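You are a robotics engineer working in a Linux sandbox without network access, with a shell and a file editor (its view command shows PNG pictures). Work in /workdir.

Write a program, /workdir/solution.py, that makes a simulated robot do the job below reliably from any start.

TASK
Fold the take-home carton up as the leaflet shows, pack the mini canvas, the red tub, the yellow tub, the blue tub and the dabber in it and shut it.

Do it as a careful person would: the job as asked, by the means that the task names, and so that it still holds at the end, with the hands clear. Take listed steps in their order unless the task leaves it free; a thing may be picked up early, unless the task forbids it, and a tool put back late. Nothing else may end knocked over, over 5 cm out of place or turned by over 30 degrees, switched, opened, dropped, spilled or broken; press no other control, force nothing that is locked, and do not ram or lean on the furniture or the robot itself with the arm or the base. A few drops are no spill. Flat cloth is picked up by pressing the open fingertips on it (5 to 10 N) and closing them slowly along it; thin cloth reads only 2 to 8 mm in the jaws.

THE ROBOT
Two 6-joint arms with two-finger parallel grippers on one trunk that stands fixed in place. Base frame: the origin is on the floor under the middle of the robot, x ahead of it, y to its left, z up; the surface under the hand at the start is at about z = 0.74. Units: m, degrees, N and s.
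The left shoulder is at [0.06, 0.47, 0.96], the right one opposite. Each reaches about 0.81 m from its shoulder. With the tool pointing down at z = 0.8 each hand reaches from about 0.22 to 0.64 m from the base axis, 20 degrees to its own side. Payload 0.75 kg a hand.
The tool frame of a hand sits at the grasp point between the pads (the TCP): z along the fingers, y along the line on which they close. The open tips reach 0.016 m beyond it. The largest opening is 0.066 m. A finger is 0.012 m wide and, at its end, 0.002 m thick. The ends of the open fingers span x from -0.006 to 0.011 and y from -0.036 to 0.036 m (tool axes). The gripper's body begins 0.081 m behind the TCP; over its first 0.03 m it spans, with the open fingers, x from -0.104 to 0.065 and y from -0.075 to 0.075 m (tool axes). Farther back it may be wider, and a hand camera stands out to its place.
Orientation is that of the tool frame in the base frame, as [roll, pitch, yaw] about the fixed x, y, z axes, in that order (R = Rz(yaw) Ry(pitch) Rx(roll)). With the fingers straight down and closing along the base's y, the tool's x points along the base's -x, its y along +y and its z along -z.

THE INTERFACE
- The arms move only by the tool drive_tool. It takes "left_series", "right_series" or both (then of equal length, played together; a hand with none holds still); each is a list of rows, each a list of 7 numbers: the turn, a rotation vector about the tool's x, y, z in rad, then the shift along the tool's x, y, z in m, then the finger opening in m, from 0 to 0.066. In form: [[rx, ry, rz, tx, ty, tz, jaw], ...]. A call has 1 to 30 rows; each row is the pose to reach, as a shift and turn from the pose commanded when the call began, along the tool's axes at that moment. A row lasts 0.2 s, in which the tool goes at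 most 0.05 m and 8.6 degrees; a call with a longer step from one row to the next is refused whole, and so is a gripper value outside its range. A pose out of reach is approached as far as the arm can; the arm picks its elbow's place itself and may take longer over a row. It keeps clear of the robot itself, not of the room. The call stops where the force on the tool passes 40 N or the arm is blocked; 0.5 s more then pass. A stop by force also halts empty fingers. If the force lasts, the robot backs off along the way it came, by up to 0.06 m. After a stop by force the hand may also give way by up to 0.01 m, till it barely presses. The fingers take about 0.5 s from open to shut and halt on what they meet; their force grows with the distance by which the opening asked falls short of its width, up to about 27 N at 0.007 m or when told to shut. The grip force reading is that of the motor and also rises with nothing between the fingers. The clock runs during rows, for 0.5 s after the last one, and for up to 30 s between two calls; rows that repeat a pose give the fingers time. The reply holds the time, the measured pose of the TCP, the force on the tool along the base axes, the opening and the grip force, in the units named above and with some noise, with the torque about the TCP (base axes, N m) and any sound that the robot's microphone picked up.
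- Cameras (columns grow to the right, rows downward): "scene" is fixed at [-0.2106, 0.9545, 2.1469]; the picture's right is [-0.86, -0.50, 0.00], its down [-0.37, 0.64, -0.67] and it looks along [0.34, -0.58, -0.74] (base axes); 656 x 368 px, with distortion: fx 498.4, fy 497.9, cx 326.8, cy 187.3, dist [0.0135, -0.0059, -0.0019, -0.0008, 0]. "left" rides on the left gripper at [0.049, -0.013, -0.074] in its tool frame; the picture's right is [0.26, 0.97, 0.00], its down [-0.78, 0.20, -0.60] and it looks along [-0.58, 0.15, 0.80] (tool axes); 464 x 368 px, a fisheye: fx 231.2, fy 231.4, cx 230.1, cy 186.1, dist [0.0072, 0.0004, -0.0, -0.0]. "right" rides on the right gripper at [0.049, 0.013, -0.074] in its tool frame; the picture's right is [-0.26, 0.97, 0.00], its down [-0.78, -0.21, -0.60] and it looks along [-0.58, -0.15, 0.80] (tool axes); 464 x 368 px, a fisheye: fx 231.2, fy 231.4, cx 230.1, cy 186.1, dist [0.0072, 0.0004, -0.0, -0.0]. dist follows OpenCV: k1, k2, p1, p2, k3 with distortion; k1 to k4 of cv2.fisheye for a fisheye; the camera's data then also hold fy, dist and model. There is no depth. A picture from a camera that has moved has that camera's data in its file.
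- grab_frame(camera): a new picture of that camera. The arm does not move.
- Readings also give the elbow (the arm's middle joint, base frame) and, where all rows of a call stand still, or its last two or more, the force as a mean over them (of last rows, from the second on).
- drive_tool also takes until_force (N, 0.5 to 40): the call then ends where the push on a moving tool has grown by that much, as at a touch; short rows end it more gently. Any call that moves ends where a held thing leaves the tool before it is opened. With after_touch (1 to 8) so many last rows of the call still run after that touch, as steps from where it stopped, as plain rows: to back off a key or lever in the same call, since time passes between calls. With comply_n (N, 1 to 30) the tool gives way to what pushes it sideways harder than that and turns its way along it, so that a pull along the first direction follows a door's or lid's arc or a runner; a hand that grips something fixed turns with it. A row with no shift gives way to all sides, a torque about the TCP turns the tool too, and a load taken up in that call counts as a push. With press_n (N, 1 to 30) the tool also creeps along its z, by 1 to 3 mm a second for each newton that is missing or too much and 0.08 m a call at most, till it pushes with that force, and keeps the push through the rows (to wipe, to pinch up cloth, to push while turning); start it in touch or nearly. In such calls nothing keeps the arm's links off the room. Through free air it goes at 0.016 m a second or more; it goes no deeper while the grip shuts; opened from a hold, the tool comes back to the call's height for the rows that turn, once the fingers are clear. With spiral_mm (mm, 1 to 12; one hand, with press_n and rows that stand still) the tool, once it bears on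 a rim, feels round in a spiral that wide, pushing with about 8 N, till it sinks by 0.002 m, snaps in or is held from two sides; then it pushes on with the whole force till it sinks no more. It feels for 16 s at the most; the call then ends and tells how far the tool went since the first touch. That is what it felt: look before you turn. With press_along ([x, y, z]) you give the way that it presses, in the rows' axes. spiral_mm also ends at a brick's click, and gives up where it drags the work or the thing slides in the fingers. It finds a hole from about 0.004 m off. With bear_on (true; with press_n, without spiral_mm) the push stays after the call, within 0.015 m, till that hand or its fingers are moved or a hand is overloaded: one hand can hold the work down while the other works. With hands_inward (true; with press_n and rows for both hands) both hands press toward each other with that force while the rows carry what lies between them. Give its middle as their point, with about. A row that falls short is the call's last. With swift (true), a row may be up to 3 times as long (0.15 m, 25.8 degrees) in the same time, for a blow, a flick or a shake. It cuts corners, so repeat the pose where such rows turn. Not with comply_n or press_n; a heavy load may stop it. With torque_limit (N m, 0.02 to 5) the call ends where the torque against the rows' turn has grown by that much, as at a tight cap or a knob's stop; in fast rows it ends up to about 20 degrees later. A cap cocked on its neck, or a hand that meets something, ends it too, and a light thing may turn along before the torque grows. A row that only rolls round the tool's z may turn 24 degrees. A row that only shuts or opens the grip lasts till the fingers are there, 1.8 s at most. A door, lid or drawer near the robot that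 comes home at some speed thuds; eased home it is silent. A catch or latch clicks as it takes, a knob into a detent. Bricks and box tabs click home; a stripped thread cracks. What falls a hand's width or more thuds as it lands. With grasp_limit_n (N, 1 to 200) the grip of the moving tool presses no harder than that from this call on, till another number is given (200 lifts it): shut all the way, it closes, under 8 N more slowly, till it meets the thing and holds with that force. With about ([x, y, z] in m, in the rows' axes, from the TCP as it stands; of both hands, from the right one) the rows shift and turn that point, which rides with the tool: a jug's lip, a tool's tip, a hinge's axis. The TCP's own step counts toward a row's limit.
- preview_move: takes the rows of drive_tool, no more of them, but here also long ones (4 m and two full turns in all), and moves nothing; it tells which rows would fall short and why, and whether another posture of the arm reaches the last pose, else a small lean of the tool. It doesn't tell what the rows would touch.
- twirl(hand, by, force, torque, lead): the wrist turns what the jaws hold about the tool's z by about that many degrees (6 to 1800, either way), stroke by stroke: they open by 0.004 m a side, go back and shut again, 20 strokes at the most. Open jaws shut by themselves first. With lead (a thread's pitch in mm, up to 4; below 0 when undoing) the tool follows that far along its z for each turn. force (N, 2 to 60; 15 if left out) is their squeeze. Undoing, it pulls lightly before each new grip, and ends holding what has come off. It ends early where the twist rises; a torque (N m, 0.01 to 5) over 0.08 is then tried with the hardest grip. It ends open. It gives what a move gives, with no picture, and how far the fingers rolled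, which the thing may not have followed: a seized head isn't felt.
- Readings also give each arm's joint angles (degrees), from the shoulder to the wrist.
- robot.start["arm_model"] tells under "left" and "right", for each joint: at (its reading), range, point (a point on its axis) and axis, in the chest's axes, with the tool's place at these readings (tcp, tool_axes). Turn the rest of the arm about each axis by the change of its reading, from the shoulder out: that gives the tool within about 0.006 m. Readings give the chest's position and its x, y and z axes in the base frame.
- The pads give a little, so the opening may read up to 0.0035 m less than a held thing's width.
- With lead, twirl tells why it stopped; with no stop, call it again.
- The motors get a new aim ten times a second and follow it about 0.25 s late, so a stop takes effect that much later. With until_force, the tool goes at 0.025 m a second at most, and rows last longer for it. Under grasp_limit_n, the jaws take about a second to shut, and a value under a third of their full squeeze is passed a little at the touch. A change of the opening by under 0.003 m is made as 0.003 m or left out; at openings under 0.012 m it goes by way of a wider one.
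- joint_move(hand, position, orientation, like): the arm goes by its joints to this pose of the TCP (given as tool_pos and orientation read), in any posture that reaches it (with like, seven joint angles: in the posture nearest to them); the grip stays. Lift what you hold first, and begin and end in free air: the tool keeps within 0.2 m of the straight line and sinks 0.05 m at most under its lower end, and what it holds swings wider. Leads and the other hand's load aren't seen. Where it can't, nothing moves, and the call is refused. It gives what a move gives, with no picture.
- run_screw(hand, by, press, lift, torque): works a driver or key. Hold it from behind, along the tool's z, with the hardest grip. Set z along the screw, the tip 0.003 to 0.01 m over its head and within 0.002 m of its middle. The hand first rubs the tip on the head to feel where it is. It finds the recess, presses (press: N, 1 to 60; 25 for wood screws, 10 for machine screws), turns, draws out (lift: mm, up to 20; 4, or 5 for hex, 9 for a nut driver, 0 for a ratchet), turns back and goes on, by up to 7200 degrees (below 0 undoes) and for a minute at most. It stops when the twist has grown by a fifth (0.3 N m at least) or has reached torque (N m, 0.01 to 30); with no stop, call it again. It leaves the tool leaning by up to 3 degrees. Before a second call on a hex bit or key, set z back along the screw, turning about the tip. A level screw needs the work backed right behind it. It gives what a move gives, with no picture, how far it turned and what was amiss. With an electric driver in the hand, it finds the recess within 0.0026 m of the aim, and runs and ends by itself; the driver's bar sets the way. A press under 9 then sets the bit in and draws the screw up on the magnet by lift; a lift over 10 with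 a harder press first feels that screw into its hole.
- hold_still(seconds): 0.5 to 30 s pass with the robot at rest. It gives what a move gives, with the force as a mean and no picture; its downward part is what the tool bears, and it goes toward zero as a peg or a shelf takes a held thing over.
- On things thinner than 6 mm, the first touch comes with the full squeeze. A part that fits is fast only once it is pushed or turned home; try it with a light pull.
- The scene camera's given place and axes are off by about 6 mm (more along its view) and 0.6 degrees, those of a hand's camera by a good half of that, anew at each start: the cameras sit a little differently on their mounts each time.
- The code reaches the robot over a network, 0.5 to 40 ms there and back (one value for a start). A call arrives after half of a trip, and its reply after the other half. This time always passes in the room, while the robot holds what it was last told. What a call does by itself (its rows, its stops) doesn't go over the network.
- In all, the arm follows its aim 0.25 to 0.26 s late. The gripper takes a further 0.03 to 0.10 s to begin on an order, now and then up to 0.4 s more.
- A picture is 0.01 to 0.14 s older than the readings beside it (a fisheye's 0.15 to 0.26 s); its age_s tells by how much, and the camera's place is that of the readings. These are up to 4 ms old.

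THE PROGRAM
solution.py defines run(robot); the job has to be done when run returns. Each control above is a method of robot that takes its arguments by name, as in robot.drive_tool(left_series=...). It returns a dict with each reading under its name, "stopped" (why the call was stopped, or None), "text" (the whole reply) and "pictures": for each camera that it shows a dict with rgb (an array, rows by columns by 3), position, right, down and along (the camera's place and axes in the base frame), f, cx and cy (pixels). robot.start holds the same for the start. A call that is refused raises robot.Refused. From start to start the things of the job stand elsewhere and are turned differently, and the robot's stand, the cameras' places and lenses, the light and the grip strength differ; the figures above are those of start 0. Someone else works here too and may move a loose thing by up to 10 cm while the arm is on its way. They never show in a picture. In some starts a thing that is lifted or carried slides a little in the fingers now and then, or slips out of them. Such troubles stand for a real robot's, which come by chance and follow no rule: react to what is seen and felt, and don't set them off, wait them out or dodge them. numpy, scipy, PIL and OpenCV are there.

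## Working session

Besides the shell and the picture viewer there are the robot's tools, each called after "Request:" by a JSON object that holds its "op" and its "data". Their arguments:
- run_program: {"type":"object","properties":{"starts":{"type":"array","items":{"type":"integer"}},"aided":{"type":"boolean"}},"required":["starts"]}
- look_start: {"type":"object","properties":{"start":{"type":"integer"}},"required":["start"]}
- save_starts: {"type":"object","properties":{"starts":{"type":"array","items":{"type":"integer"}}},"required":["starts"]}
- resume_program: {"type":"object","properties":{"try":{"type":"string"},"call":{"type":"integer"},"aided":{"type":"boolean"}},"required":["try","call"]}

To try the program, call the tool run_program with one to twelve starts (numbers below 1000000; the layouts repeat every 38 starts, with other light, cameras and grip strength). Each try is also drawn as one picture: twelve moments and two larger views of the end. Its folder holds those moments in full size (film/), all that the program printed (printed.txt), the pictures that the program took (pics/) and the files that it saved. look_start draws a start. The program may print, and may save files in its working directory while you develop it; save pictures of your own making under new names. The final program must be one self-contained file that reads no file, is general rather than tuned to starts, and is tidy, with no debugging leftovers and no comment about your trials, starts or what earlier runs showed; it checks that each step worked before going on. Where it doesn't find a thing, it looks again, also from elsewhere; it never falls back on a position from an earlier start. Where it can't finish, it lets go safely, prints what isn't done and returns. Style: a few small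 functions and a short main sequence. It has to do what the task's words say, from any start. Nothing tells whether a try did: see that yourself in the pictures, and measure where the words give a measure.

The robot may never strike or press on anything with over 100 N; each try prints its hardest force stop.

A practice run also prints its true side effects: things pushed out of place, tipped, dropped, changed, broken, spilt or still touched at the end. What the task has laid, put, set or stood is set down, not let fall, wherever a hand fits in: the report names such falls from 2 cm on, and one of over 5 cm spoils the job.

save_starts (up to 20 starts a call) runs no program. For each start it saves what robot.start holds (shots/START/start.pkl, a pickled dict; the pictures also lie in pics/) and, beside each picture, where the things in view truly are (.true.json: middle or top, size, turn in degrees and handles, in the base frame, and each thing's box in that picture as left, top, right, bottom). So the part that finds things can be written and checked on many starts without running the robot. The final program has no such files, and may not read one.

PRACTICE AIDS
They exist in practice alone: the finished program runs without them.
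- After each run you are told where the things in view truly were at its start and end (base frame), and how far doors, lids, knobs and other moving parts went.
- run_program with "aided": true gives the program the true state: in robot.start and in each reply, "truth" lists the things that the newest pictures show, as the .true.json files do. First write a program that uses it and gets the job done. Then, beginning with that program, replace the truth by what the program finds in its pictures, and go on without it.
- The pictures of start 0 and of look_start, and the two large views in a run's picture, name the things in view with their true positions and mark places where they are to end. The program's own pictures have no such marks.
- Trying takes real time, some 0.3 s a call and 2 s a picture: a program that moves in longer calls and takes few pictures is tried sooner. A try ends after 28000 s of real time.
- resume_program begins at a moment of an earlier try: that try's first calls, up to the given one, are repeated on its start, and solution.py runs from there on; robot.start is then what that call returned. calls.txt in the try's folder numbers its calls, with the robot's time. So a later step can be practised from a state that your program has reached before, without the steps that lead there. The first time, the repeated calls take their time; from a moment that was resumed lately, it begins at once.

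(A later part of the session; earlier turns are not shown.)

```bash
        rows = [st.row(-1, -38, z, 50) for z in (60, 28)]
    return rows + [st.row(-1, -29.6, z, 31, push=np.array([-1, 0, -down]), jaw=30) for z, down in ((20, 6), (10, 6), (1, 4), (0, 3))]


def roll_front(rig):
    """Stands the front wall up, rolls it over the ears and squeezes it till its tabs click into their slots."""
    team = Team(rig, 'right', 'front', roll_path, [0], ('front', [0, -20, 20, -40, 40], 150), leans=(-18, -8, 0, 8))
    yield team.score
    st, arm = team.worker, team.arm
    def astride(z, gap, down=0.): return st.row(0, -3.4, z, gap, push=-down * Z)
    def squeeze(jaw): team.work([st.row(1, 1.4, 0, max(9.6, arm.gap * 1000 - 3), push=-2 * Z, jaw=jaw)] * 2, grasp_limit_n=200, tag=f'jaw {jaw:.1f}')

    team.begin(roll_path(st)[0])
    first, *over = roll_path(st)
    st.enter(first)
    rig.outcomes = [TRAY] + [dict(zip(('front', 'top', 'inner'), angles)) for angles in ((80, 75, 65), (60, 60, 45), (50, 40, 20), (30, 15, 8), (10, 0, 0))]
    team.work(over, 2, tag='over')
    team.work([st.row(1, 1.4, 0, jaw, push=-2 * Z) for jaw in (25, 20, 16)], tag='pinch')
    while arm.gap > 0.0091 and arm.jaw > 0.002:
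        squeeze(arm.jaw * 1000 - 3.1)
    for jaw in min(8.6, arm.gap * 1000) + np.array([0.4, -2.8, 0.4]):
        squeeze(jaw)
    team.work([astride(0, 14, 2), astride(0, 24, 2), astride(4, 24), astride(50, 30), astride(85, 66)], tag='up')
    st.look(rig.outcomes)
    if rig.angle('front', 'top', 'inner') > 250:
        st.enter(astride(58, 0))
        team.work([astride(49, 0, 4)])
        bear(rig, st.hand, astride(48, 0), 30)
        team.work([astride(50, 0), astride(60, 0)])


def lift_lid(rig, top=62):
    """Takes the near wing and lifts the lid by it, so that it stays off the table."""
    def path(st):
        up = [swung(rig, 'back', grip_row(st, 20), angle, 0.6) for angle in (*np.linspace(5, top, 9), 0.7 * top, 0.4 * top)]
        return [grip_row(st, 20, 30)], [grip_row(st, 20)] * 2, up, [swung(rig, 'back', grip_row(st, 20, 30, clear), 0.4 * top, 0.6) for clear in (0, 0, 50)]

    team = Team(rig, 'left', 'wingL', lambda st: sum(path(st), []), [190], ('sideL', [-30, -10], 91), leans=(-25, -15, 15, 25))
    yield team.score
    team.begin(path(team.worker)[0][0])
    first, grip, up, off = path(team.worker)
    team.worker.enter(first[0])
    rig.outcomes = [dict(back=back, lid=lid, wingL=rig.angle('wingL')) for back, lid in ((0, 0), (10, -2), (5, 12), (20, 0))]
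    team.work(grip, grasp_limit_n=10, tag='grip')
    team.work(up, tag='lid')
    team.work(off)


def lid_path(st, rest=()):
    """The shut fingers get under the lid's end, raise it, and slide down its outside."""
    wall, lid = st.rig.angle('back'), st.rig.angle('lid')
    rows = [lip_row(st, wall, lid, 22, -45, None, back=back) for back in (18, 0)]
    return rows + [lip_row(st, *row) for row in (*RAISE, *rest) if row[0] + row[1] > min(wall + lid + 8, 140) or row in UPRIGHT]


def raise_back(rig):
    """Stands the back wall up against its ears, and lets it come back as far as it will."""
    team = Team(rig, 'left', 'back', lambda st: lid_path(st, UPRIGHT), [0], ('sideL', [-30, -10], 91), later=dict(back=90, lid=45), leans=(0, *LEANS))
    yield team.score
    st = team.worker
    team.begin(lid_path(st)[0], 50)
    first, *rows = lid_path(st, UPRIGHT)
    st.enter(first)
    rig.outcomes = [dict(back=back, lid=lid) for back, lid in ((45, 0), (33, 0), (40, 15), (20, 15), (8, 35), (10, 0))]
    team.work(rows, 3, tag='raise')
    rig.wait(2.5)
    team.work([rows[-3], st.row(-1, 130, 70, 0, -55), st.row(-1, 230, 140, 0, -45), st.row(-1, 230, 200, 0, -35)])


def tuck_row(st, lift, angle, rest):
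    """The shut fingertips on the outside of the lid's flap, with the lid ajar by lift degrees."""
    p = SPAN['lid'] * way(lift) - 193 + 46.6j + (28 + 3.5j) * way(lift - angle)
    return st.row(1, p.real, p.imag, 0, -48, np.array([-0.85 * moment(angle, rest) / 29, 0, -1.0 * (angle > rest)]))


def shut(rig):
    """The left hand swings the lid over; the right one backs the carton, tucks the flap in and presses the lid home."""
    def stop(st, x=1.4, z=38, push=0.): return st.row(1, x, z, 0, -45, -push * X)
    def on_top(x, z, down=0.): return front.row(1, x, z, 0, -30, -down * Z)
    def on_lid(angle, inward=0.5, down=3.2, tilt=-20): return lip_row(back, 89, angle, 134, tilt, 0, inward, down)
    def behind(row, off): return on_lid(lid - 13 * off, norm(row[2][:2]) + 0.5, 3.2 * max(0, 1 - 2 * off), -20 - 14 * off)

    front = choose(rig, 'right', 'front', lambda st: [stop(st), tuck_row(st, 15, 60, 60), st.row(1, -25, 52, 0, -30)], [0], leans=(-18, -8, 0, 8, 18))
    back = choose(rig, 'left', 'back', lambda st: lid_path(st, OVER), [0], leans=(0, *LEANS), later=dict(back=90, lid=90))
    yield min(front.score, back.score)
    approach(rig, {front: (stop(front, 8), 40), back: (lid_path(back)[0], 50)})
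    first, *rows = lid_path(back, OVER)
    rig.enter({'right': stop(front, 6), 'left': first})
    front.enter(stop(front, 2.5))
    sprung = [dict(back=a, lid=b, flap=rig.angle('flap')) for a, b in ((82, 80), (70, 70), (55, 55), (50, 35), (45, 15), (42, 0))]
    rig.outcomes = [CLOSED, *({**CLOSED, 'lid': 84, name: 35} for name in ('wingL', 'wingR', 'flap')), *sprung]
    for k in range(0, len(rows), 2):
        rig.drive({'left': rows[k:k + 2], 'right': [stop(front, 2, push=0.5)] * len(rows[k:k + 2])})
        rig.arm['left'].catch_up(0.4, 1)
        rig.state('shut', 'left', 'right') #dev
    lid, rest = 70, rig.angle('flap')
    rig.drive({'right': [stop(front, 30), front.row(1, 50, 90, 60, -45)]})
    for _ in range(3):
        rig.belief = rig.belief.guessing(dict(back=89, lid=lid, bearL=90, bearR=90), 3)
        rig.look('right', guesses=[dict(lid=lid + more, flap=rest) for more in (-14, -6, 2, 9)])
        short = 161 - rig.angle('back', 'lid')
        if short < 3:
            break
        lid += min(short, 7)
        rig.drive({'left': [on_lid(lid)]})
    mark(rig, 'over') #dev
    for st in (front, back):
        st.locate(rig.belief.frames())
    lift, rest = 180 - rig.angle('back', 'lid'), rig.angle('flap')
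    front.enter(tuck_row(front, lift, rest - 18, rest))
    rig.state('first', 'right', 'left') #dev
    angles = steps(rest, 112, 10)
    rows = [tuck_row(front, np.interp(angle, [rest, 95], [lift, 18]), angle, rest) for angle in angles]
    rig.drive({'right': rows, 'left': [behind(row, np.clip((angle - rest - 5) / 25, 0, 1)) for row, angle in zip(rows, angles)]})
    rig.state('tuck', 'right', 'left') #dev
    rows = [tuck_row(front, lift, 94 + lift, rest) for lift in (16, 14, 12, 10, 9)]
    rig.drive({'right': rows, 'left': [behind(row, 1) for row in rows]})
    rig.state('tuck', 'right', 'left') #dev
    rig.drive({'right': [rows[-1]] * 2, 'left': [on_lid(lid + 4, 4, 2), on_lid(lid + 10, 4, 5)]})
    rig.state('in', 'right', 'left') #dev
    for rows in ([stop(front, -6, 53, 2), stop(front, 12, 68)], [on_top(10, 100), on_top(-22, 95)], [on_top(-22, 49, 4)], [on_top(-22, 48, 10)]):
        rig.drive({'right': rows, 'left': [on_lid(lid + 10, 1, 5)] * len(rows)})
        rig.state('press', 'right', 'left') #dev
    rig.wait(4)
    rig.belief = rig.belief.guessing(CLOSED)
    rig.drive({'left': [back.row(1, 8, 60, 56, -20), back.row(1, 40, 120, 56, -20)]})
    rig.state('left off', 'left') #dev
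    rig.drive({'right': [on_top(-22, 52), on_top(-20, 65), on_top(30, 110)]})


E
```

```text
(no output)
```

```bash
cd /workdir && wc -l src/* && tail -5 src/09_fold.py && head -20 src/01_geo.py && cat sim/states.py
```

```text
   64 src/01_geo.py
   64 src/02_kin.py
   92 src/03_model.py
   92 src/04_view.py
  117 src/05_track.py
   92 src/06_find.py
  234 src/07_rig.py
  135 src/08_plan.py
  400 src/09_fold.py
 1290 total
    rig.drive({'left': [back.row(1, 8, 60, 56, -20), back.row(1, 40, 120, 56, -20)]})
    rig.state('left off', 'left') #dev
    rig.drive({'right': [on_top(-22, 52), on_top(-20, 65), on_top(30, 110)]})


"""Folds the take-home carton, packs the art things in it and shuts it.

The hand cameras keep track of the carton's place, its crease angles and the arms' own errors. Each fold is made by one
hand while the other holds the carton down, and is looked at afterwards and repeated if need be. Folded card springs
back, so every flap is taken well past the angle at which it is to stay.

Poses are 4 x 4 matrices in metres; angles are in degrees; places on the carton are in millimetres.
"""
import collections
import itertools
import time

import cv2
import numpy as np
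from scipy.spatial import ConvexHull
from scipy.spatial.transform import Rotation

HANDS = ('left', 'right')
X, Y, Z = np.eye(3)
OUTWARD = {'left': Y, 'right': -Y}
EARS=dict(sideL=75,sideR=75,fearL=98,fearR=98,bearL=98,bearR=98)
EARS2=dict(sideL=66,sideR=66,fearL=85,fearR=85,bearL=85,bearR=85)
def E(S,e=85,**k): return dict(sideL=S,sideR=S,fearL=e,fearR=e,bearL=e,bearR=e,**k)
def TRAY(**k): return dict(sideL=89,sideR=89,fearL=89,fearR=89,bearL=89,bearR=89,front=90,top=90,inner=90,**k)
def PRE(**k): return dict(sideL=88,sideR=89,fearL=85,fearR=86,bearL=85,bearR=85,front=14,**k)
def CAM(S=94,e=-40,**k): return dict(sideL=S,sideR=S,fearL=e,fearR=e,bearL=e,bearR=e,**k)
```

```bash
cd /workdir; ls; ls src dev sim; wc -l src/*; cat src/01_geo.py src/02_kin.py src/03_model.py
```

```text
__pycache__
b.sh
dev
f.sh
pics
r.sh
runs
scratch
shots
sim
solution.py
src
start0
dev:
act1.py
act10.py
act11.py
act2.py
act3.py
act4.py
act5.py
act6.py
act7.py
act8.py
act9.py
cam0.py
core0.py
e1.py
e2.py
e3.py
e4.py
e5.py
e6.py
e7.py
e8.py
e9.py
eye1.py
f1.py
f2.py
f3.py
f4.py
f5.py
f6.py
f7.py
f8.py
g1.py
g2.py
g3.py
g4.py
g5.py
g6.py
geo1.py
h1.py
h2.py
i0.py
i1.py
i2.py
i3.py
j1.py
k1.py
k2.py
kin0.py
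lab0.py
lab1.py
m1.py
model0.py
p1.py
p2.py
p3.py
p4.py
rig1.py
rig2.py
track0.py
track1.py
view0.py

sim:
batch.py
feas.py
go.py
sim.py
states.py

src:
01_geo.py
02_kin.py
03_model.py
04_view.py
05_track.py
06_find.py
07_rig.py
08_plan.py
09_fold.py
   64 src/01_geo.py
   64 src/02_kin.py
   92 src/03_model.py
   92 src/04_view.py
  117 src/05_track.py
   92 src/06_find.py
  234 src/07_rig.py
  135 src/08_plan.py
  400 src/09_fold.py
 1290 total
"""Folds the take-home carton, packs the art things in it and shuts it.

The hand cameras keep track of the carton's place, its crease angles and the arms' own errors. Each fold is made by one
hand while the other holds the carton down, and is looked at afterwards and repeated if need be. Folded card springs
back, so every flap is taken well past the angle at which it is to stay.

Poses are 4 x 4 matrices in metres; angles are in degrees; places on the carton are in millimetres.
"""
import collections
import itertools
import time

import cv2
import numpy as np
from scipy.spatial import ConvexHull
from scipy.spatial.transform import Rotation

HANDS = ('left', 'right')
X, Y, Z = np.eye(3)
OUTWARD = {'left': Y, 'right': -Y}
STILL = np.zeros(3)
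TABLE_Z = 0.74


class Upset(Exception):
    """A move did not go as planned."""


class GaveUp(Exception):
    """The job can't be finished."""


# ---------------------------------------------------------------- Geometry

def sind(angle): return np.sin(np.radians(angle))
def cosd(angle): return np.cos(np.radians(angle))
def way(angle): return np.exp(1j * np.radians(angle))
def norm(v): return np.linalg.norm(v, axis=-1)
def unit(v): return np.asarray(v, float) / (np.linalg.norm(v) + 1e-12)
def rot(axis, angle): return cv2.Rodrigues(unit(axis) * np.radians(angle))[0]
def inv(T): return pose(T[:3, :3].T, -T[:3, :3].T @ T[:3, 3])
def apply(T, points): return np.asarray(points) @ T[:3, :3].T + T[:3, 3]
def yaw_of(T): return np.degrees(np.arctan2(T[1, 0], T[0, 0]))
def on_table(x, y, yaw): return pose(rot(Z, yaw), [x, y, TABLE_Z])
def shifted(T, shift): return pose(T[:3, :3], T[:3, 3] + shift)
def raised(T, mm): return shifted(T, Z * mm / 1000)
def turn_between(A, B): return Rotation.from_matrix(B[:3, :3] @ A[:3, :3].T).as_rotvec()
def turned(T, turn, shift): return pose(cv2.Rodrigues(turn)[0] @ T[:3, :3], T[:3, 3] + shift)
def between(A, B, t): return turned(A, turn_between(A, B) * t, (B - A)[:3, 3] * t)
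def steps(start, end, size): return np.linspace(start, end, int(abs(end - start) / size) + 2)
def other(hand): return HANDS[hand == 'left']


def pose(R, place):
    T = np.eye(4)
    T[:3, :3], T[:3, 3] = R, place
    return T


def downward(closing):
    """The tool's axes with the fingers straight down, closing along a level direction."""
    return np.column_stack([np.cross(Z, closing), closing, -Z])


# ---------------------------------------------------------------- The arms' build

SHOULDER = {'left': np.array([0.06, 0.47, 0.96]), 'right': np.array([0.06, -0.47, 0.96])}
UPPER, KINK, FORE, HAND = np.hypot(0.3, 0.06), np.degrees(np.arctan(0.2)), 0.3, 0.1997
TOOL = np.array([[0, 0, 1], [0, 1, 0], [-1, 0, 0.]])
SENSE = {'left': np.array([-1, 1, 1, -1, 1, -1]), 'right': np.ones(6)}
JOINT_RANGE = np.array([[-174, -103, 19, -174, -104, -174], [174, 69, 177, 174, 125, 174]])
OPEN = 0.066
TIP = np.array([0.0037, 0, 0.016])
FINGER = np.array([(-1.2, 0, 16), (8.6, 0, 16), (8.6, 2.2, 16), (21, 18, -28), (28, 27, -50), (19, 28, -52), (16, 26, -76),
                   (19, 8, -89), (-27, 0, -60)]) / 1000
BULK = np.array([(0, y, -92, 23) for y in (-56, -28, 0, 28, 56)]
                + [(-76, 0, -120, 33), (-35, 0, -120, 33), (42, -10, -88, 24), (42, 10, -88, 24), (0, 0, -160, 36), (0, 0, -200, 40)]) / 1000


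def chain(hand, q):
    """The tool's pose at these joint angles, and each joint's point and axis."""
    waist, shoulder = rot(Z, q[0]), SHOULDER[hand]
    elbow = shoulder + waist @ rot(Y, q[1] + KINK) @ Z * UPPER
    fore = waist @ rot(Y, q[1] + q[2] - 90)
    wrist, rolled = elbow + fore[:, 0] * FORE, fore @ rot(X, q[3])
    last = rolled @ rot(Y, q[4]) @ rot(X, q[5])
    return (pose(last @ TOOL, wrist + last[:, 0] * HAND), np.array([shoulder, shoulder, elbow, wrist, wrist, wrist]),
            np.array([Z, waist[:, 1], waist[:, 1], fore[:, 0], rolled[:, 1], last[:, 0]]))


def to_wrist(hand, T):
    return T[:3, 3] - HAND * T[:3, 2] - SHOULDER[hand]


def solve(hand, T):
    """The joint angles that bring the tool to a pose, or as near as the stretched arm gets."""
    d = to_wrist(hand, T)
    waist = np.degrees(np.arctan2(d[1], d[0]))
    bend = np.degrees(np.arccos(np.clip((d @ d - UPPER ** 2 - FORE ** 2) / (2 * UPPER * FORE), -1, 0.987)))
    lean = np.degrees(np.arctan2(np.hypot(d[0], d[1]), d[2])) - np.angle(UPPER + FORE * way(bend), deg=True)
    M = (rot(Z, waist) @ rot(Y, lean + bend - 90)).T @ T[:3, :3] @ TOOL.T
    wrist = np.degrees([np.arctan2(M[1, 0], -M[2, 0]), np.arccos(np.clip(M[0, 0], -1, 1)), np.arctan2(M[0, 1], M[0, 2])])
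    return np.array([waist, lean - KINK, bend + KINK, *wrist])


def jacobian(hand, q):
    """The tool's turn and shift for each joint's turn, and for a plain shift."""
    T, points, axes = chain(hand, q)
    return np.block([[axes.T, np.zeros((3, 3))], [np.cross(axes, T[:3, 3] - points).T, np.eye(3)]])


def fingertips(T, gap):
    return apply(T, [TIP - Y * gap / 2, TIP + Y * gap / 2])


def balls(hand, T):
    """Centres and radii of spheres that cover a gripper's body and its forearm."""
    elbow, wrist = chain(hand, solve(hand, T))[1][2:4]
    return np.vstack([apply(T, BULK[:, :3]), np.linspace(elbow, wrist, 6)[:-1]]), np.r_[BULK[:, 3], [0.04] * 5]


def comfort(hand, poses):
    """How many degrees the arm has left to its nearest limit on its way through these poses."""
    q = np.unwrap([solve(hand, T) for T in poses], period=360, axis=0).T
    beyond = np.clip(norm([to_wrist(hand, T) for T in poses]) - 0.604, 0, None)
    return np.min([70 - q[1], (q[2] - 25) / 2 - 300 * beyond, (176 - q[2]) / 2, q[4] - 12, 126 - q[4], *(175 - abs(q[[3, 5]])) / 2])


# ---------------------------------------------------------------- The carton's build
# Its frame lies under the middle of the base, with y toward the lid. L and R are its left and right as seen from the front
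# wall; fear and bear are the front and back ears.

CARD = 0.0028
SPAN = dict(side=48.5, front=48.2, top=6.8, inner=44.6, back=48., lid=183.2, wing=40.6, flap=38.7)
SLOTS = [np.array([(k * 33, -92.1), (k * 69.5, -92.1), (k * 69.5, -87.3), (k * 33, -87.3)][::-k]) / 1000 for k in (-1, 1)]


def cut_blank():
    """For each panel its parent, a point on its crease, the crease's axis and its outline on the flat blank."""
    middle = dict(base=(None, 0, 1, [(91.5, -96.5), (91.5, 96.5)]),
                  front=('base', -96.5, -1, [(93.6, -144.7), (93.6, -96.5)]),
                  top=('front', -144.7, -1, [(89.7, -151.5), (90, -144.7)]),
                  inner=('top', -151.5, -1, [(32.5, -196.1), (35, -199), (66, -199), (68.5, -196.1), (86.6, -196.1), (89.7, -151.5)]),
                  back=('base', 96.5, 1, [(92, 96.5), (92, 144.5)]),
                  lid=('back', 144.5, 1, [(86.7, 144.5), (86.7, 327.7)]),
                  flap=('lid', 327.7, 1, [(81.5, 327.7), (69.5, 366.4)]))
    right = dict(side=('base', (91.5, 0), (0, -1), [(91.5, -93.3), (140, -93.3), (140, 93.3), (91.5, 93.3)]),
                 fear=('side', (0, -93.3), (-1, 0), [(95.3, -152), (128, -152), (138.1, -133), (138.1, -93.3), (95.3, -93.3)]),
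                 bear=('side', (0, 93.3), (1, 0), [(95.3, 93.3), (138.1, 93.3), (138.1, 128), (128, 147.1), (95.3, 147.1)]),
                 wing=('lid', (86.7, 0), (0, -1), [(86.7, 149.2), (97, 152.4), (107, 160.6), (117, 173.6), (127.3, 193), (127.3, 304.5), (86.7, 320.2)]))
    panels = {name: (parent, (0, y), (sense, 0), half + [(-u, v) for u, v in half[::-1]]) for name, (parent, y, sense, half) in middle.items()}
    for (end, k), (name, (parent, point, axis, outline)) in itertools.product((('L', -1), ('R', 1)), right.items()):
        panels[name + end] = parent + end * (parent in right), (k * point[0], point[1]), (axis[0], k * axis[1]), [(k * u, v) for u, v in outline][::k]
    return {name: (parent, np.array([*point, 500 * CARD]) / 1000, np.array([*axis, 0.]), np.array(outline) / 1000)
            for name, (parent, point, axis, outline) in panels.items()}


PANELS = cut_blank()
NAMES = list(PANELS)
HINGES = NAMES[1:]


def lineage(name):
    return [] if name == 'base' else lineage(PANELS[name][0]) + [name]


def fold(angles):
    """Each panel's pose in the carton's frame at these crease angles."""
    frames = {'base': np.eye(4)}
    for name in HINGES:
        parent, point, axis, _ = PANELS[name]
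        R = rot(axis, angles.get(name, 0.))
        frames[name] = frames[parent] @ pose(R, point - R @ point)
    return frames


def hull(outline):
    """Outward normals and distances of the lines that bound an outline."""
    planes = ConvexHull(outline).equations
    return planes[:, :2], -planes[:, 2]


def beyond(bounds, points):
    """How far points lie outside a hull, seen from above; below 0 inside it."""
    return (points[..., :2] @ bounds[0].T - bounds[1]).max(-1)


MOVED_BY = np.array([[hinge in lineage(name) for hinge in HINGES] for name in NAMES])
HULLS = [hull(PANELS[name][3]) for name in NAMES]


def border_points():
    """Points along the panels' borders: panel, place, outward normal, and the panel that is creased on there (or -1)."""
    found = []
    for i, name in enumerate(NAMES):
        for outline in [PANELS[name][3]] + SLOTS * (name == 'base'):
            for a, b in zip(outline, np.roll(outline, -1, 0)):
                out, count = unit([(b - a)[1], -(b - a)[0]]), round(norm(b - a) / 0.005)
                for p in a + np.outer(np.arange(count) + 0.5, b - a) / max(count, 1):
                    joined = [j for j, bounds in enumerate(HULLS) if j != i and beyond(bounds, p + 0.0005 * out) < 0]
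                    if not joined or joined[0] > i:
                        found += [(i, (*p, z), (*out, 0), joined[0] if joined else -1) for z in (0, CARD)]
    return [np.array(column) for column in zip(*found)]


EDGE_PANEL, EDGE_POINT, EDGE_OUT, EDGE_CREASE = border_points()


def panel_hits(frames, eye, points):
    """For each panel, where the line of sight to each point meets it (1 is at the point), or inf."""
    hits = np.full((len(NAMES), len(points)), np.inf)
    for i, bounds in enumerate(HULLS):
        start = apply(inv(frames[i]), eye)
        ray = apply(inv(frames[i]), points) - start
        for z in (0.0003, CARD - 0.0003):
            t = (z - start[2]) / np.where(abs(ray[:, 2]) < 1e-9, 1e-9, ray[:, 2])
            hits[i] = np.minimum(hits[i], np.where((beyond(bounds, start + ray * t[:, None]) < -0.0003) & (t > 0), t, np.inf))
    return hits
```

```bash
cd /workdir; cat src/04_view.py src/05_track.py
```

```text
# ---------------------------------------------------------------- The hand cameras

class Camera:
    """A hand camera: its fisheye lens, and its mount on the tool as fitted to the fingers in its picture."""

    def __init__(self, picture, tool, gap):
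        self.f = np.array([picture['f'], picture.get('fy', picture['f'])])
        self.centre = np.array([picture['cx'], picture['cy']])
        self.bend = [*np.asarray(picture.get('dist', []), float)[3::-1], 1]
        axes = Rotation.from_matrix(np.column_stack([picture['right'], picture['down'], picture['along']])).as_matrix()
        self.mount = self.fit_mount(picture['rgb'].max(2), inv(tool) @ pose(axes, picture['position']), gap)
        self.tint = np.zeros(3)

    def project(self, points, eye):
        p = apply(inv(eye), points)
        off_axis = np.hypot(p[..., 0], p[..., 1]) + 1e-12
        angle = np.arctan2(off_axis, p[..., 2])
        return p[..., :2] * (angle * np.polyval(self.bend, angle * angle) / off_axis)[..., None] * self.f + self.centre

    @staticmethod
    def finger_edges(gap):
        """Points on the fingers' outlines, with the direction of each."""
        lines = [((-1.18, .03, 16), (-.346, .092, -1), np.linspace(2, 50, 20), 1), ((-1.18, .03, 16), (1, 0, 0), np.linspace(1.95, 7.8, 6), -1),
                 ((8.57, 2.2, 16), (.209, .406, -1), np.linspace(2, 35, 20), -1)]
        both = [((np.add(start, np.multiply(along, d)) / 1000 + Y * gap / 2) * [1, k, 1], np.multiply(along, [1, k, 1]) * k * sense)
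                for k in (-1, 1) for start, along, spread, sense in lines for d in spread]
        return map(np.array, zip(*both))

    def fit_mount(self, grey, given, gap):
        points, along = self.finger_edges(gap)
        x, prior = np.zeros(6), np.diag(np.repeat([0.005, 0.0035], 3) ** -2)
        def seen(x, shift=0.): return self.project(points + shift, turned(given, x[:3], x[3:]))
        for reach in (25, 15, 8, 4, 3, 2):
            uv = seen(x)
            normal = (seen(x, along * 1e-4) - uv)[:, ::-1] * [-1, 1]
            normal /= norm(normal)[:, None]
            d = np.arange(-reach - 1, reach + 1.01, 0.5)
            lines = (uv[:, None] + normal[:, None] * d[:, None]).astype(np.float32)
            smooth = cv2.GaussianBlur(np.minimum(grey, 255 if reach < 5 else 110).astype(np.float32), (0, 0), 0.7)
            profile, d = cv2.remap(smooth, lines[..., 0], lines[..., 1], cv2.INTER_LINEAR), d[1:-1]
            rise = np.clip(profile[:, 2:] - profile[:, :-2], 0, None)
            from_dark = rise * (profile[:, 1:-1] < 170)
            peak = (from_dark * np.exp(-0.5 * (d / reach) ** 2)).argmax(1)
            mass = (rise * (abs(np.arange(len(d)) - peak[:, None]) <= 3)) ** 2
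            found = uv + normal * (mass @ d / (mass.sum(1) + 1e-9))[:, None]
            for _ in range(6):
                miss, *nudged = [((seen(x + 1e-5 * e) - found) * normal).sum(1) for e in np.eye(7, 6, -1)]
                J = (nudged - miss).T / 1e-5
                weight = (from_dark.max(1) > 5) / (max(0.5, reach / 4) ** 2 + miss ** 2)
                x = x - np.linalg.solve(J.T @ (J * weight[:, None]) + prior, J.T @ (weight * miss) + prior @ x)
        return turned(given, x[:3], x[3:])


class View:
    """A hand camera's picture with the arm's readings; blind marks the fingers and whatever is too dark to judge."""

    def __init__(self, rgb, camera, arm):
        self.rgb, self.camera, self.hand, self.read, self.q = rgb, camera, arm.hand, arm.read, arm.q
        self.eye = arm.read @ camera.mount
        self.fingers = np.zeros(rgb.shape[:2], np.uint8)
        cv2.circle(self.fingers, tuple(map(int, camera.centre)), 550, 1, 640)
        for k in (-1, 1):
            finger = camera.project((FINGER + Y * arm.gap / 2) * [1, k, 1], camera.mount)
            cv2.fillConvexPoly(self.fingers, cv2.convexHull(finger.astype(np.int32)), 1)
        light = np.percentile(rgb[self.fingers == 0][:, 0], 85)
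        dark = cv2.morphologyEx((rgb.max(2) < 0.33 * light).astype(np.uint8), cv2.MORPH_OPEN, np.ones((6, 6)))
        self.blind = cv2.dilate(dark | self.fingers, np.ones((7, 7))).astype(np.float32)
        self.log = np.log(rgb.astype(np.float32) + 8)
        self.shade, self.warmth = np.log(rgb[..., 0] + np.float32(0.25 * light)), self.log[..., 0] - self.log[..., 1]

    def edge_profiles(self, uv, normal, kind, outline, reach):
        """Shifts along each edge's normal, how strongly the picture shows the edge at each, and which edges are hidden."""
        fine = 2 if reach < 8 else 1
        d, two = np.arange(-reach - 2, reach + 2.1, 1 / fine), 2 * fine

        def sample(image, aside, border=0):
            lines = (uv[:, None] + normal[:, None] * d[:, None] + aside * normal[:, None, ::-1] * [1, -1]).astype(np.float32)
            return cv2.remap(image, lines[..., 0], lines[..., 1], cv2.INTER_LINEAR, borderValue=border)

        def across(image, blur):
            image = cv2.GaussianBlur(image, (0, 0), blur + reach / 25)
            profile = sum(sample(image, aside) for aside in (-2, 0, 2)) / 3
            return profile, profile[:, fine:-3 * fine] - profile[:, 3 * fine:-fine]

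        shade, drop = across(self.shade, 0.6)
        groove = np.minimum(shade[:, :-2 * two], shade[:, 2 * two:]) - shade[:, two:-two]
        strength = np.choose(kind[:, None], [drop, -drop, 1.5 * abs(drop), 3 * groove])
        strength = np.maximum(strength, outline[:, None] * np.maximum(0.4 * abs(drop), 2 * (across(self.warmth, 1.2)[1] - 0.012)))
        hidden = sample(self.blind, 0, 1)[:, two:-two] > 0
        return d[two:-two], np.where(hidden, 0, strength), hidden[:, hidden.shape[1] // 2]


# ---------------------------------------------------------------- Keeping track of the carton

class Belief:
    """A Kalman filter over the carton's pose, its crease angles and the errors of both arms."""
    ANGLES, ARM = slice(6, 20), {'left': slice(20, 29), 'right': slice(29, 38)}

    def __init__(self):
        self.start, self.x = on_table(0, 0, 0), np.zeros(38)
        self.P = np.diag(np.square([0.003] * 20 + [*np.radians([0.5, 0.6, 0.8, 2, 2, 2]), 0.002, 0.002, 0.002] * 2))
        self.share = self.score = self.edges = 0.

    def carton(self): return turned(self.start, self.x[:3], self.x[3:6])
    def angles(self): return dict(zip(HINGES, np.degrees(self.x[self.ANGLES])))
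    def frames(self): return self.carton() @ np.array([*fold(self.angles()).values()])
    def loosen(self, part, sd): self.P[part, part] += np.diag(np.square(sd))

    def points(self):
        frames = self.frames()[EDGE_PANEL]
        return np.einsum('nij,nj->ni', frames[:, :3, :3], EDGE_POINT) + frames[:, :3, 3]

    def anew(self, parts=(), values=(), sds=()):
        """A copy with some parts of the state set afresh."""
        new = Belief()
        new.start, new.x, new.P = self.start, self.x.copy(), self.P.copy()
        for i, value, sd in zip(parts, values, sds):
            new.P[i, :] = new.P[:, i] = 0
            new.x[i], new.P[i, i] = value, sd ** 2
        return new

    def guessing(self, angles, sd=7):
        return self.anew([6 + HINGES.index(name) for name in angles], np.radians([*angles.values()]), [np.radians(sd)] * len(angles))

    def placed(self, T, shift=0.012, turn=3):
        """A copy in which the carton lies flat on the table within about this much of a pose."""
        new = self.anew(range(6), [0] * 6, [0.003, 0.003, np.radians(turn), shift, shift, 0.0003])
        new.start = on_table(*T[:2, 3], yaw_of(T))
        return new

    def true_tool(self, hand, T, q, sense=1):
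        """Where a tool that is read at T really is; with sense -1, the reverse."""
        error = sense * jacobian(hand, q) @ self.x[self.ARM[hand]]
        return turned(T, error[:3], error[3:])

    def eye(self, view):
        return self.true_tool(view.hand, view.read, view.q) @ view.camera.mount

    def sight(self, view):
        """The edges in view: pixel, normal, kind (face, far side of a cut, fold, flat crease), whether they lie against the
        table, the derivative of their shift by the state, and their weight."""
        frames, eye, project = self.frames(), self.eye(view), view.camera.project
        R, top, crease = frames[EDGE_PANEL, :3, :3], EDGE_POINT[:, 2] > 0, EDGE_CREASE >= 0
        bend = np.where(crease, self.x[5 + EDGE_CREASE], 0)
        out, up = np.einsum('nij,nj->ni', R, EDGE_OUT), R[:, :, 2] * np.where(top, 1, -1)[:, None]
        p = self.points() - out * (top * np.tan(np.clip(bend, 0, 2.1) / 2) * CARD / 2)[:, None]
        uv, far = project(p, eye), norm(eye[:3, 3] - p)
        face, cut = (((eye[:3, 3] - p) * normal).sum(1) / far > 0.05 for normal in (up, out))
        k = np.flatnonzero((face | cut & ~crease) & (uv > 3).all(1) & (uv < np.subtract(view.rgb.shape[1::-1], 4)).all(1) & (p[:, 2] > TABLE_Z - 0.02))
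        k = k[view.fingers[uv[k, 1].astype(int), uv[k, 0].astype(int)] == 0]
        hits = panel_hits(frames, eye[:3, 3], p[k])
        for own in (EDGE_PANEL, np.where(crease, EDGE_CREASE, EDGE_PANEL)):
            hits[own[k], np.arange(len(k))] = np.inf
        clear = hits.min(0) > 1 - 0.0005 / far[k]
        k, backed = k[clear], np.isfinite(hits.min(0)[clear])
        p, uv, face, cut, crease, bend, out, up = (a[k] for a in (p, uv, face, cut, crease, bend, out, up))
        by_shift = np.stack([(project(p + 1e-4 * e, eye) - uv) / 1e-4 for e in np.eye(3)], -1)
        along = np.einsum('nij,nj->ni', by_shift, np.cross(up, out))
        normal = along[:, ::-1] * [1, -1] / norm(along)[:, None]
        normal *= np.sign(np.einsum('ni,nij,nj->n', normal, by_shift, np.where(face[:, None], out, up)))[:, None]
        g = np.einsum('ni,nij->nj', normal, by_shift)
        J = np.zeros((len(k), 38))
        J[:, :6] = np.c_[np.cross(p - frames[0, :3, 3], g), g]
        for j, name in enumerate(HINGES):
            J[:, 6 + j] = MOVED_BY[EDGE_PANEL[k], j] * (np.cross(p - apply(frames[j + 1], PANELS[name][1]), g) @ frames[j + 1, :3, :3] @ PANELS[name][2])
        J[:, self.ARM[view.hand]] = -np.c_[np.cross(p - view.read[:3, 3], g), g] @ jacobian(view.hand, view.q)
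        kind = np.where(crease, np.where(abs(bend) < 0.45, 3, 2), np.where(face, np.where(cut | ~backed, 0, 2), 1))
        too_thin = (kind == 1) & (abs((g * up).sum(1)) * CARD < 2.5)
        weight = np.clip(norm(along) / 800, 0, 1) * ~too_thin * np.array([1, 0.5, 0.5, 0.25])[kind]
        return [a[weight > 0] for a in (uv, normal, kind, ~backed & (kind != 3) & (~cut | crease), J, weight)]

    def fitted(self, view):
        """A copy that is fitted to a picture, with the share of its edges that were found and a score to compare guesses by."""
        new, info = self.anew(), np.linalg.inv(self.P)
        for doubt in (1, 0.6, 0.35, 0.2, 0.12, 0.07, 0.04, 0, 0):
            uv, normal, kind, outline, J, weight = new.sight(view)
            if len(uv) < 15:
                return self.anew()
            sd = np.clip(doubt * np.sqrt(((J @ self.P) * J).sum(1)), 0, 20) + 0.8
            d, strength, hidden = view.edge_profiles(uv, normal, kind, outline, int(min(40, 2.5 * np.percentile(sd, 90))))
            before, after = np.roll(strength, 1, 1), np.roll(strength, -1, 1)
            likely = ((strength >= before) & (strength > after) & (abs(d) < d[-1])) * np.clip((strength - 0.012) / 0.08, 0, 1) * (1 + strength)
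            at = d + (d[1] - d[0]) * np.clip((after - before) / (2 * (2 * strength - before - after) + 1e-6), -0.5, 0.5)
            weight, change = weight * ~hidden, np.zeros(38)
            for _ in range(4):
                pull = likely * np.exp(-0.5 * ((at - (J @ change)[:, None]) / sd[:, None]) ** 2)
                total = pull.sum(1)
                trust = weight / (total + 0.15) / (2 * sd) ** 2
                A = J.T @ (J * (trust * total)[:, None]) + info
                change = np.linalg.solve(A, J.T @ (trust * (pull * at).sum(1)) - info @ (new.x - self.x))
            new.x += change
        found, P, moved = weight @ (total > 0.15), np.linalg.inv(A), new.x - self.x
        new.P, new.edges = (P + P.T) / 2, weight.sum()
        new.share, new.score = found / (new.edges + 5), found - 0.7 * (new.edges - found) - 0.5 * moved @ info @ moved
        new.debug = uv, normal, kind, hidden, total, (pull * at).sum(1) / (total + 1e-9) #dev
        return new

    def seeing(self, views):
        """A copy that is fitted to those of the pictures that bear it out."""
        new, fits = self.anew(), []
        for view in views:
            fits.append(new.fitted(view))
            new = fits[-1] if fits[-1].share > 0.45 else new
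        share = sum(fit.share * fit.edges for fit in fits) / (sum(fit.edges for fit in fits) + 1e-9)
        new.share, new.score = share, sum(fit.score for fit in fits)
        new.fits = [(round(fit.share, 2), round(fit.edges)) for fit in fits] #dev
        return new
```

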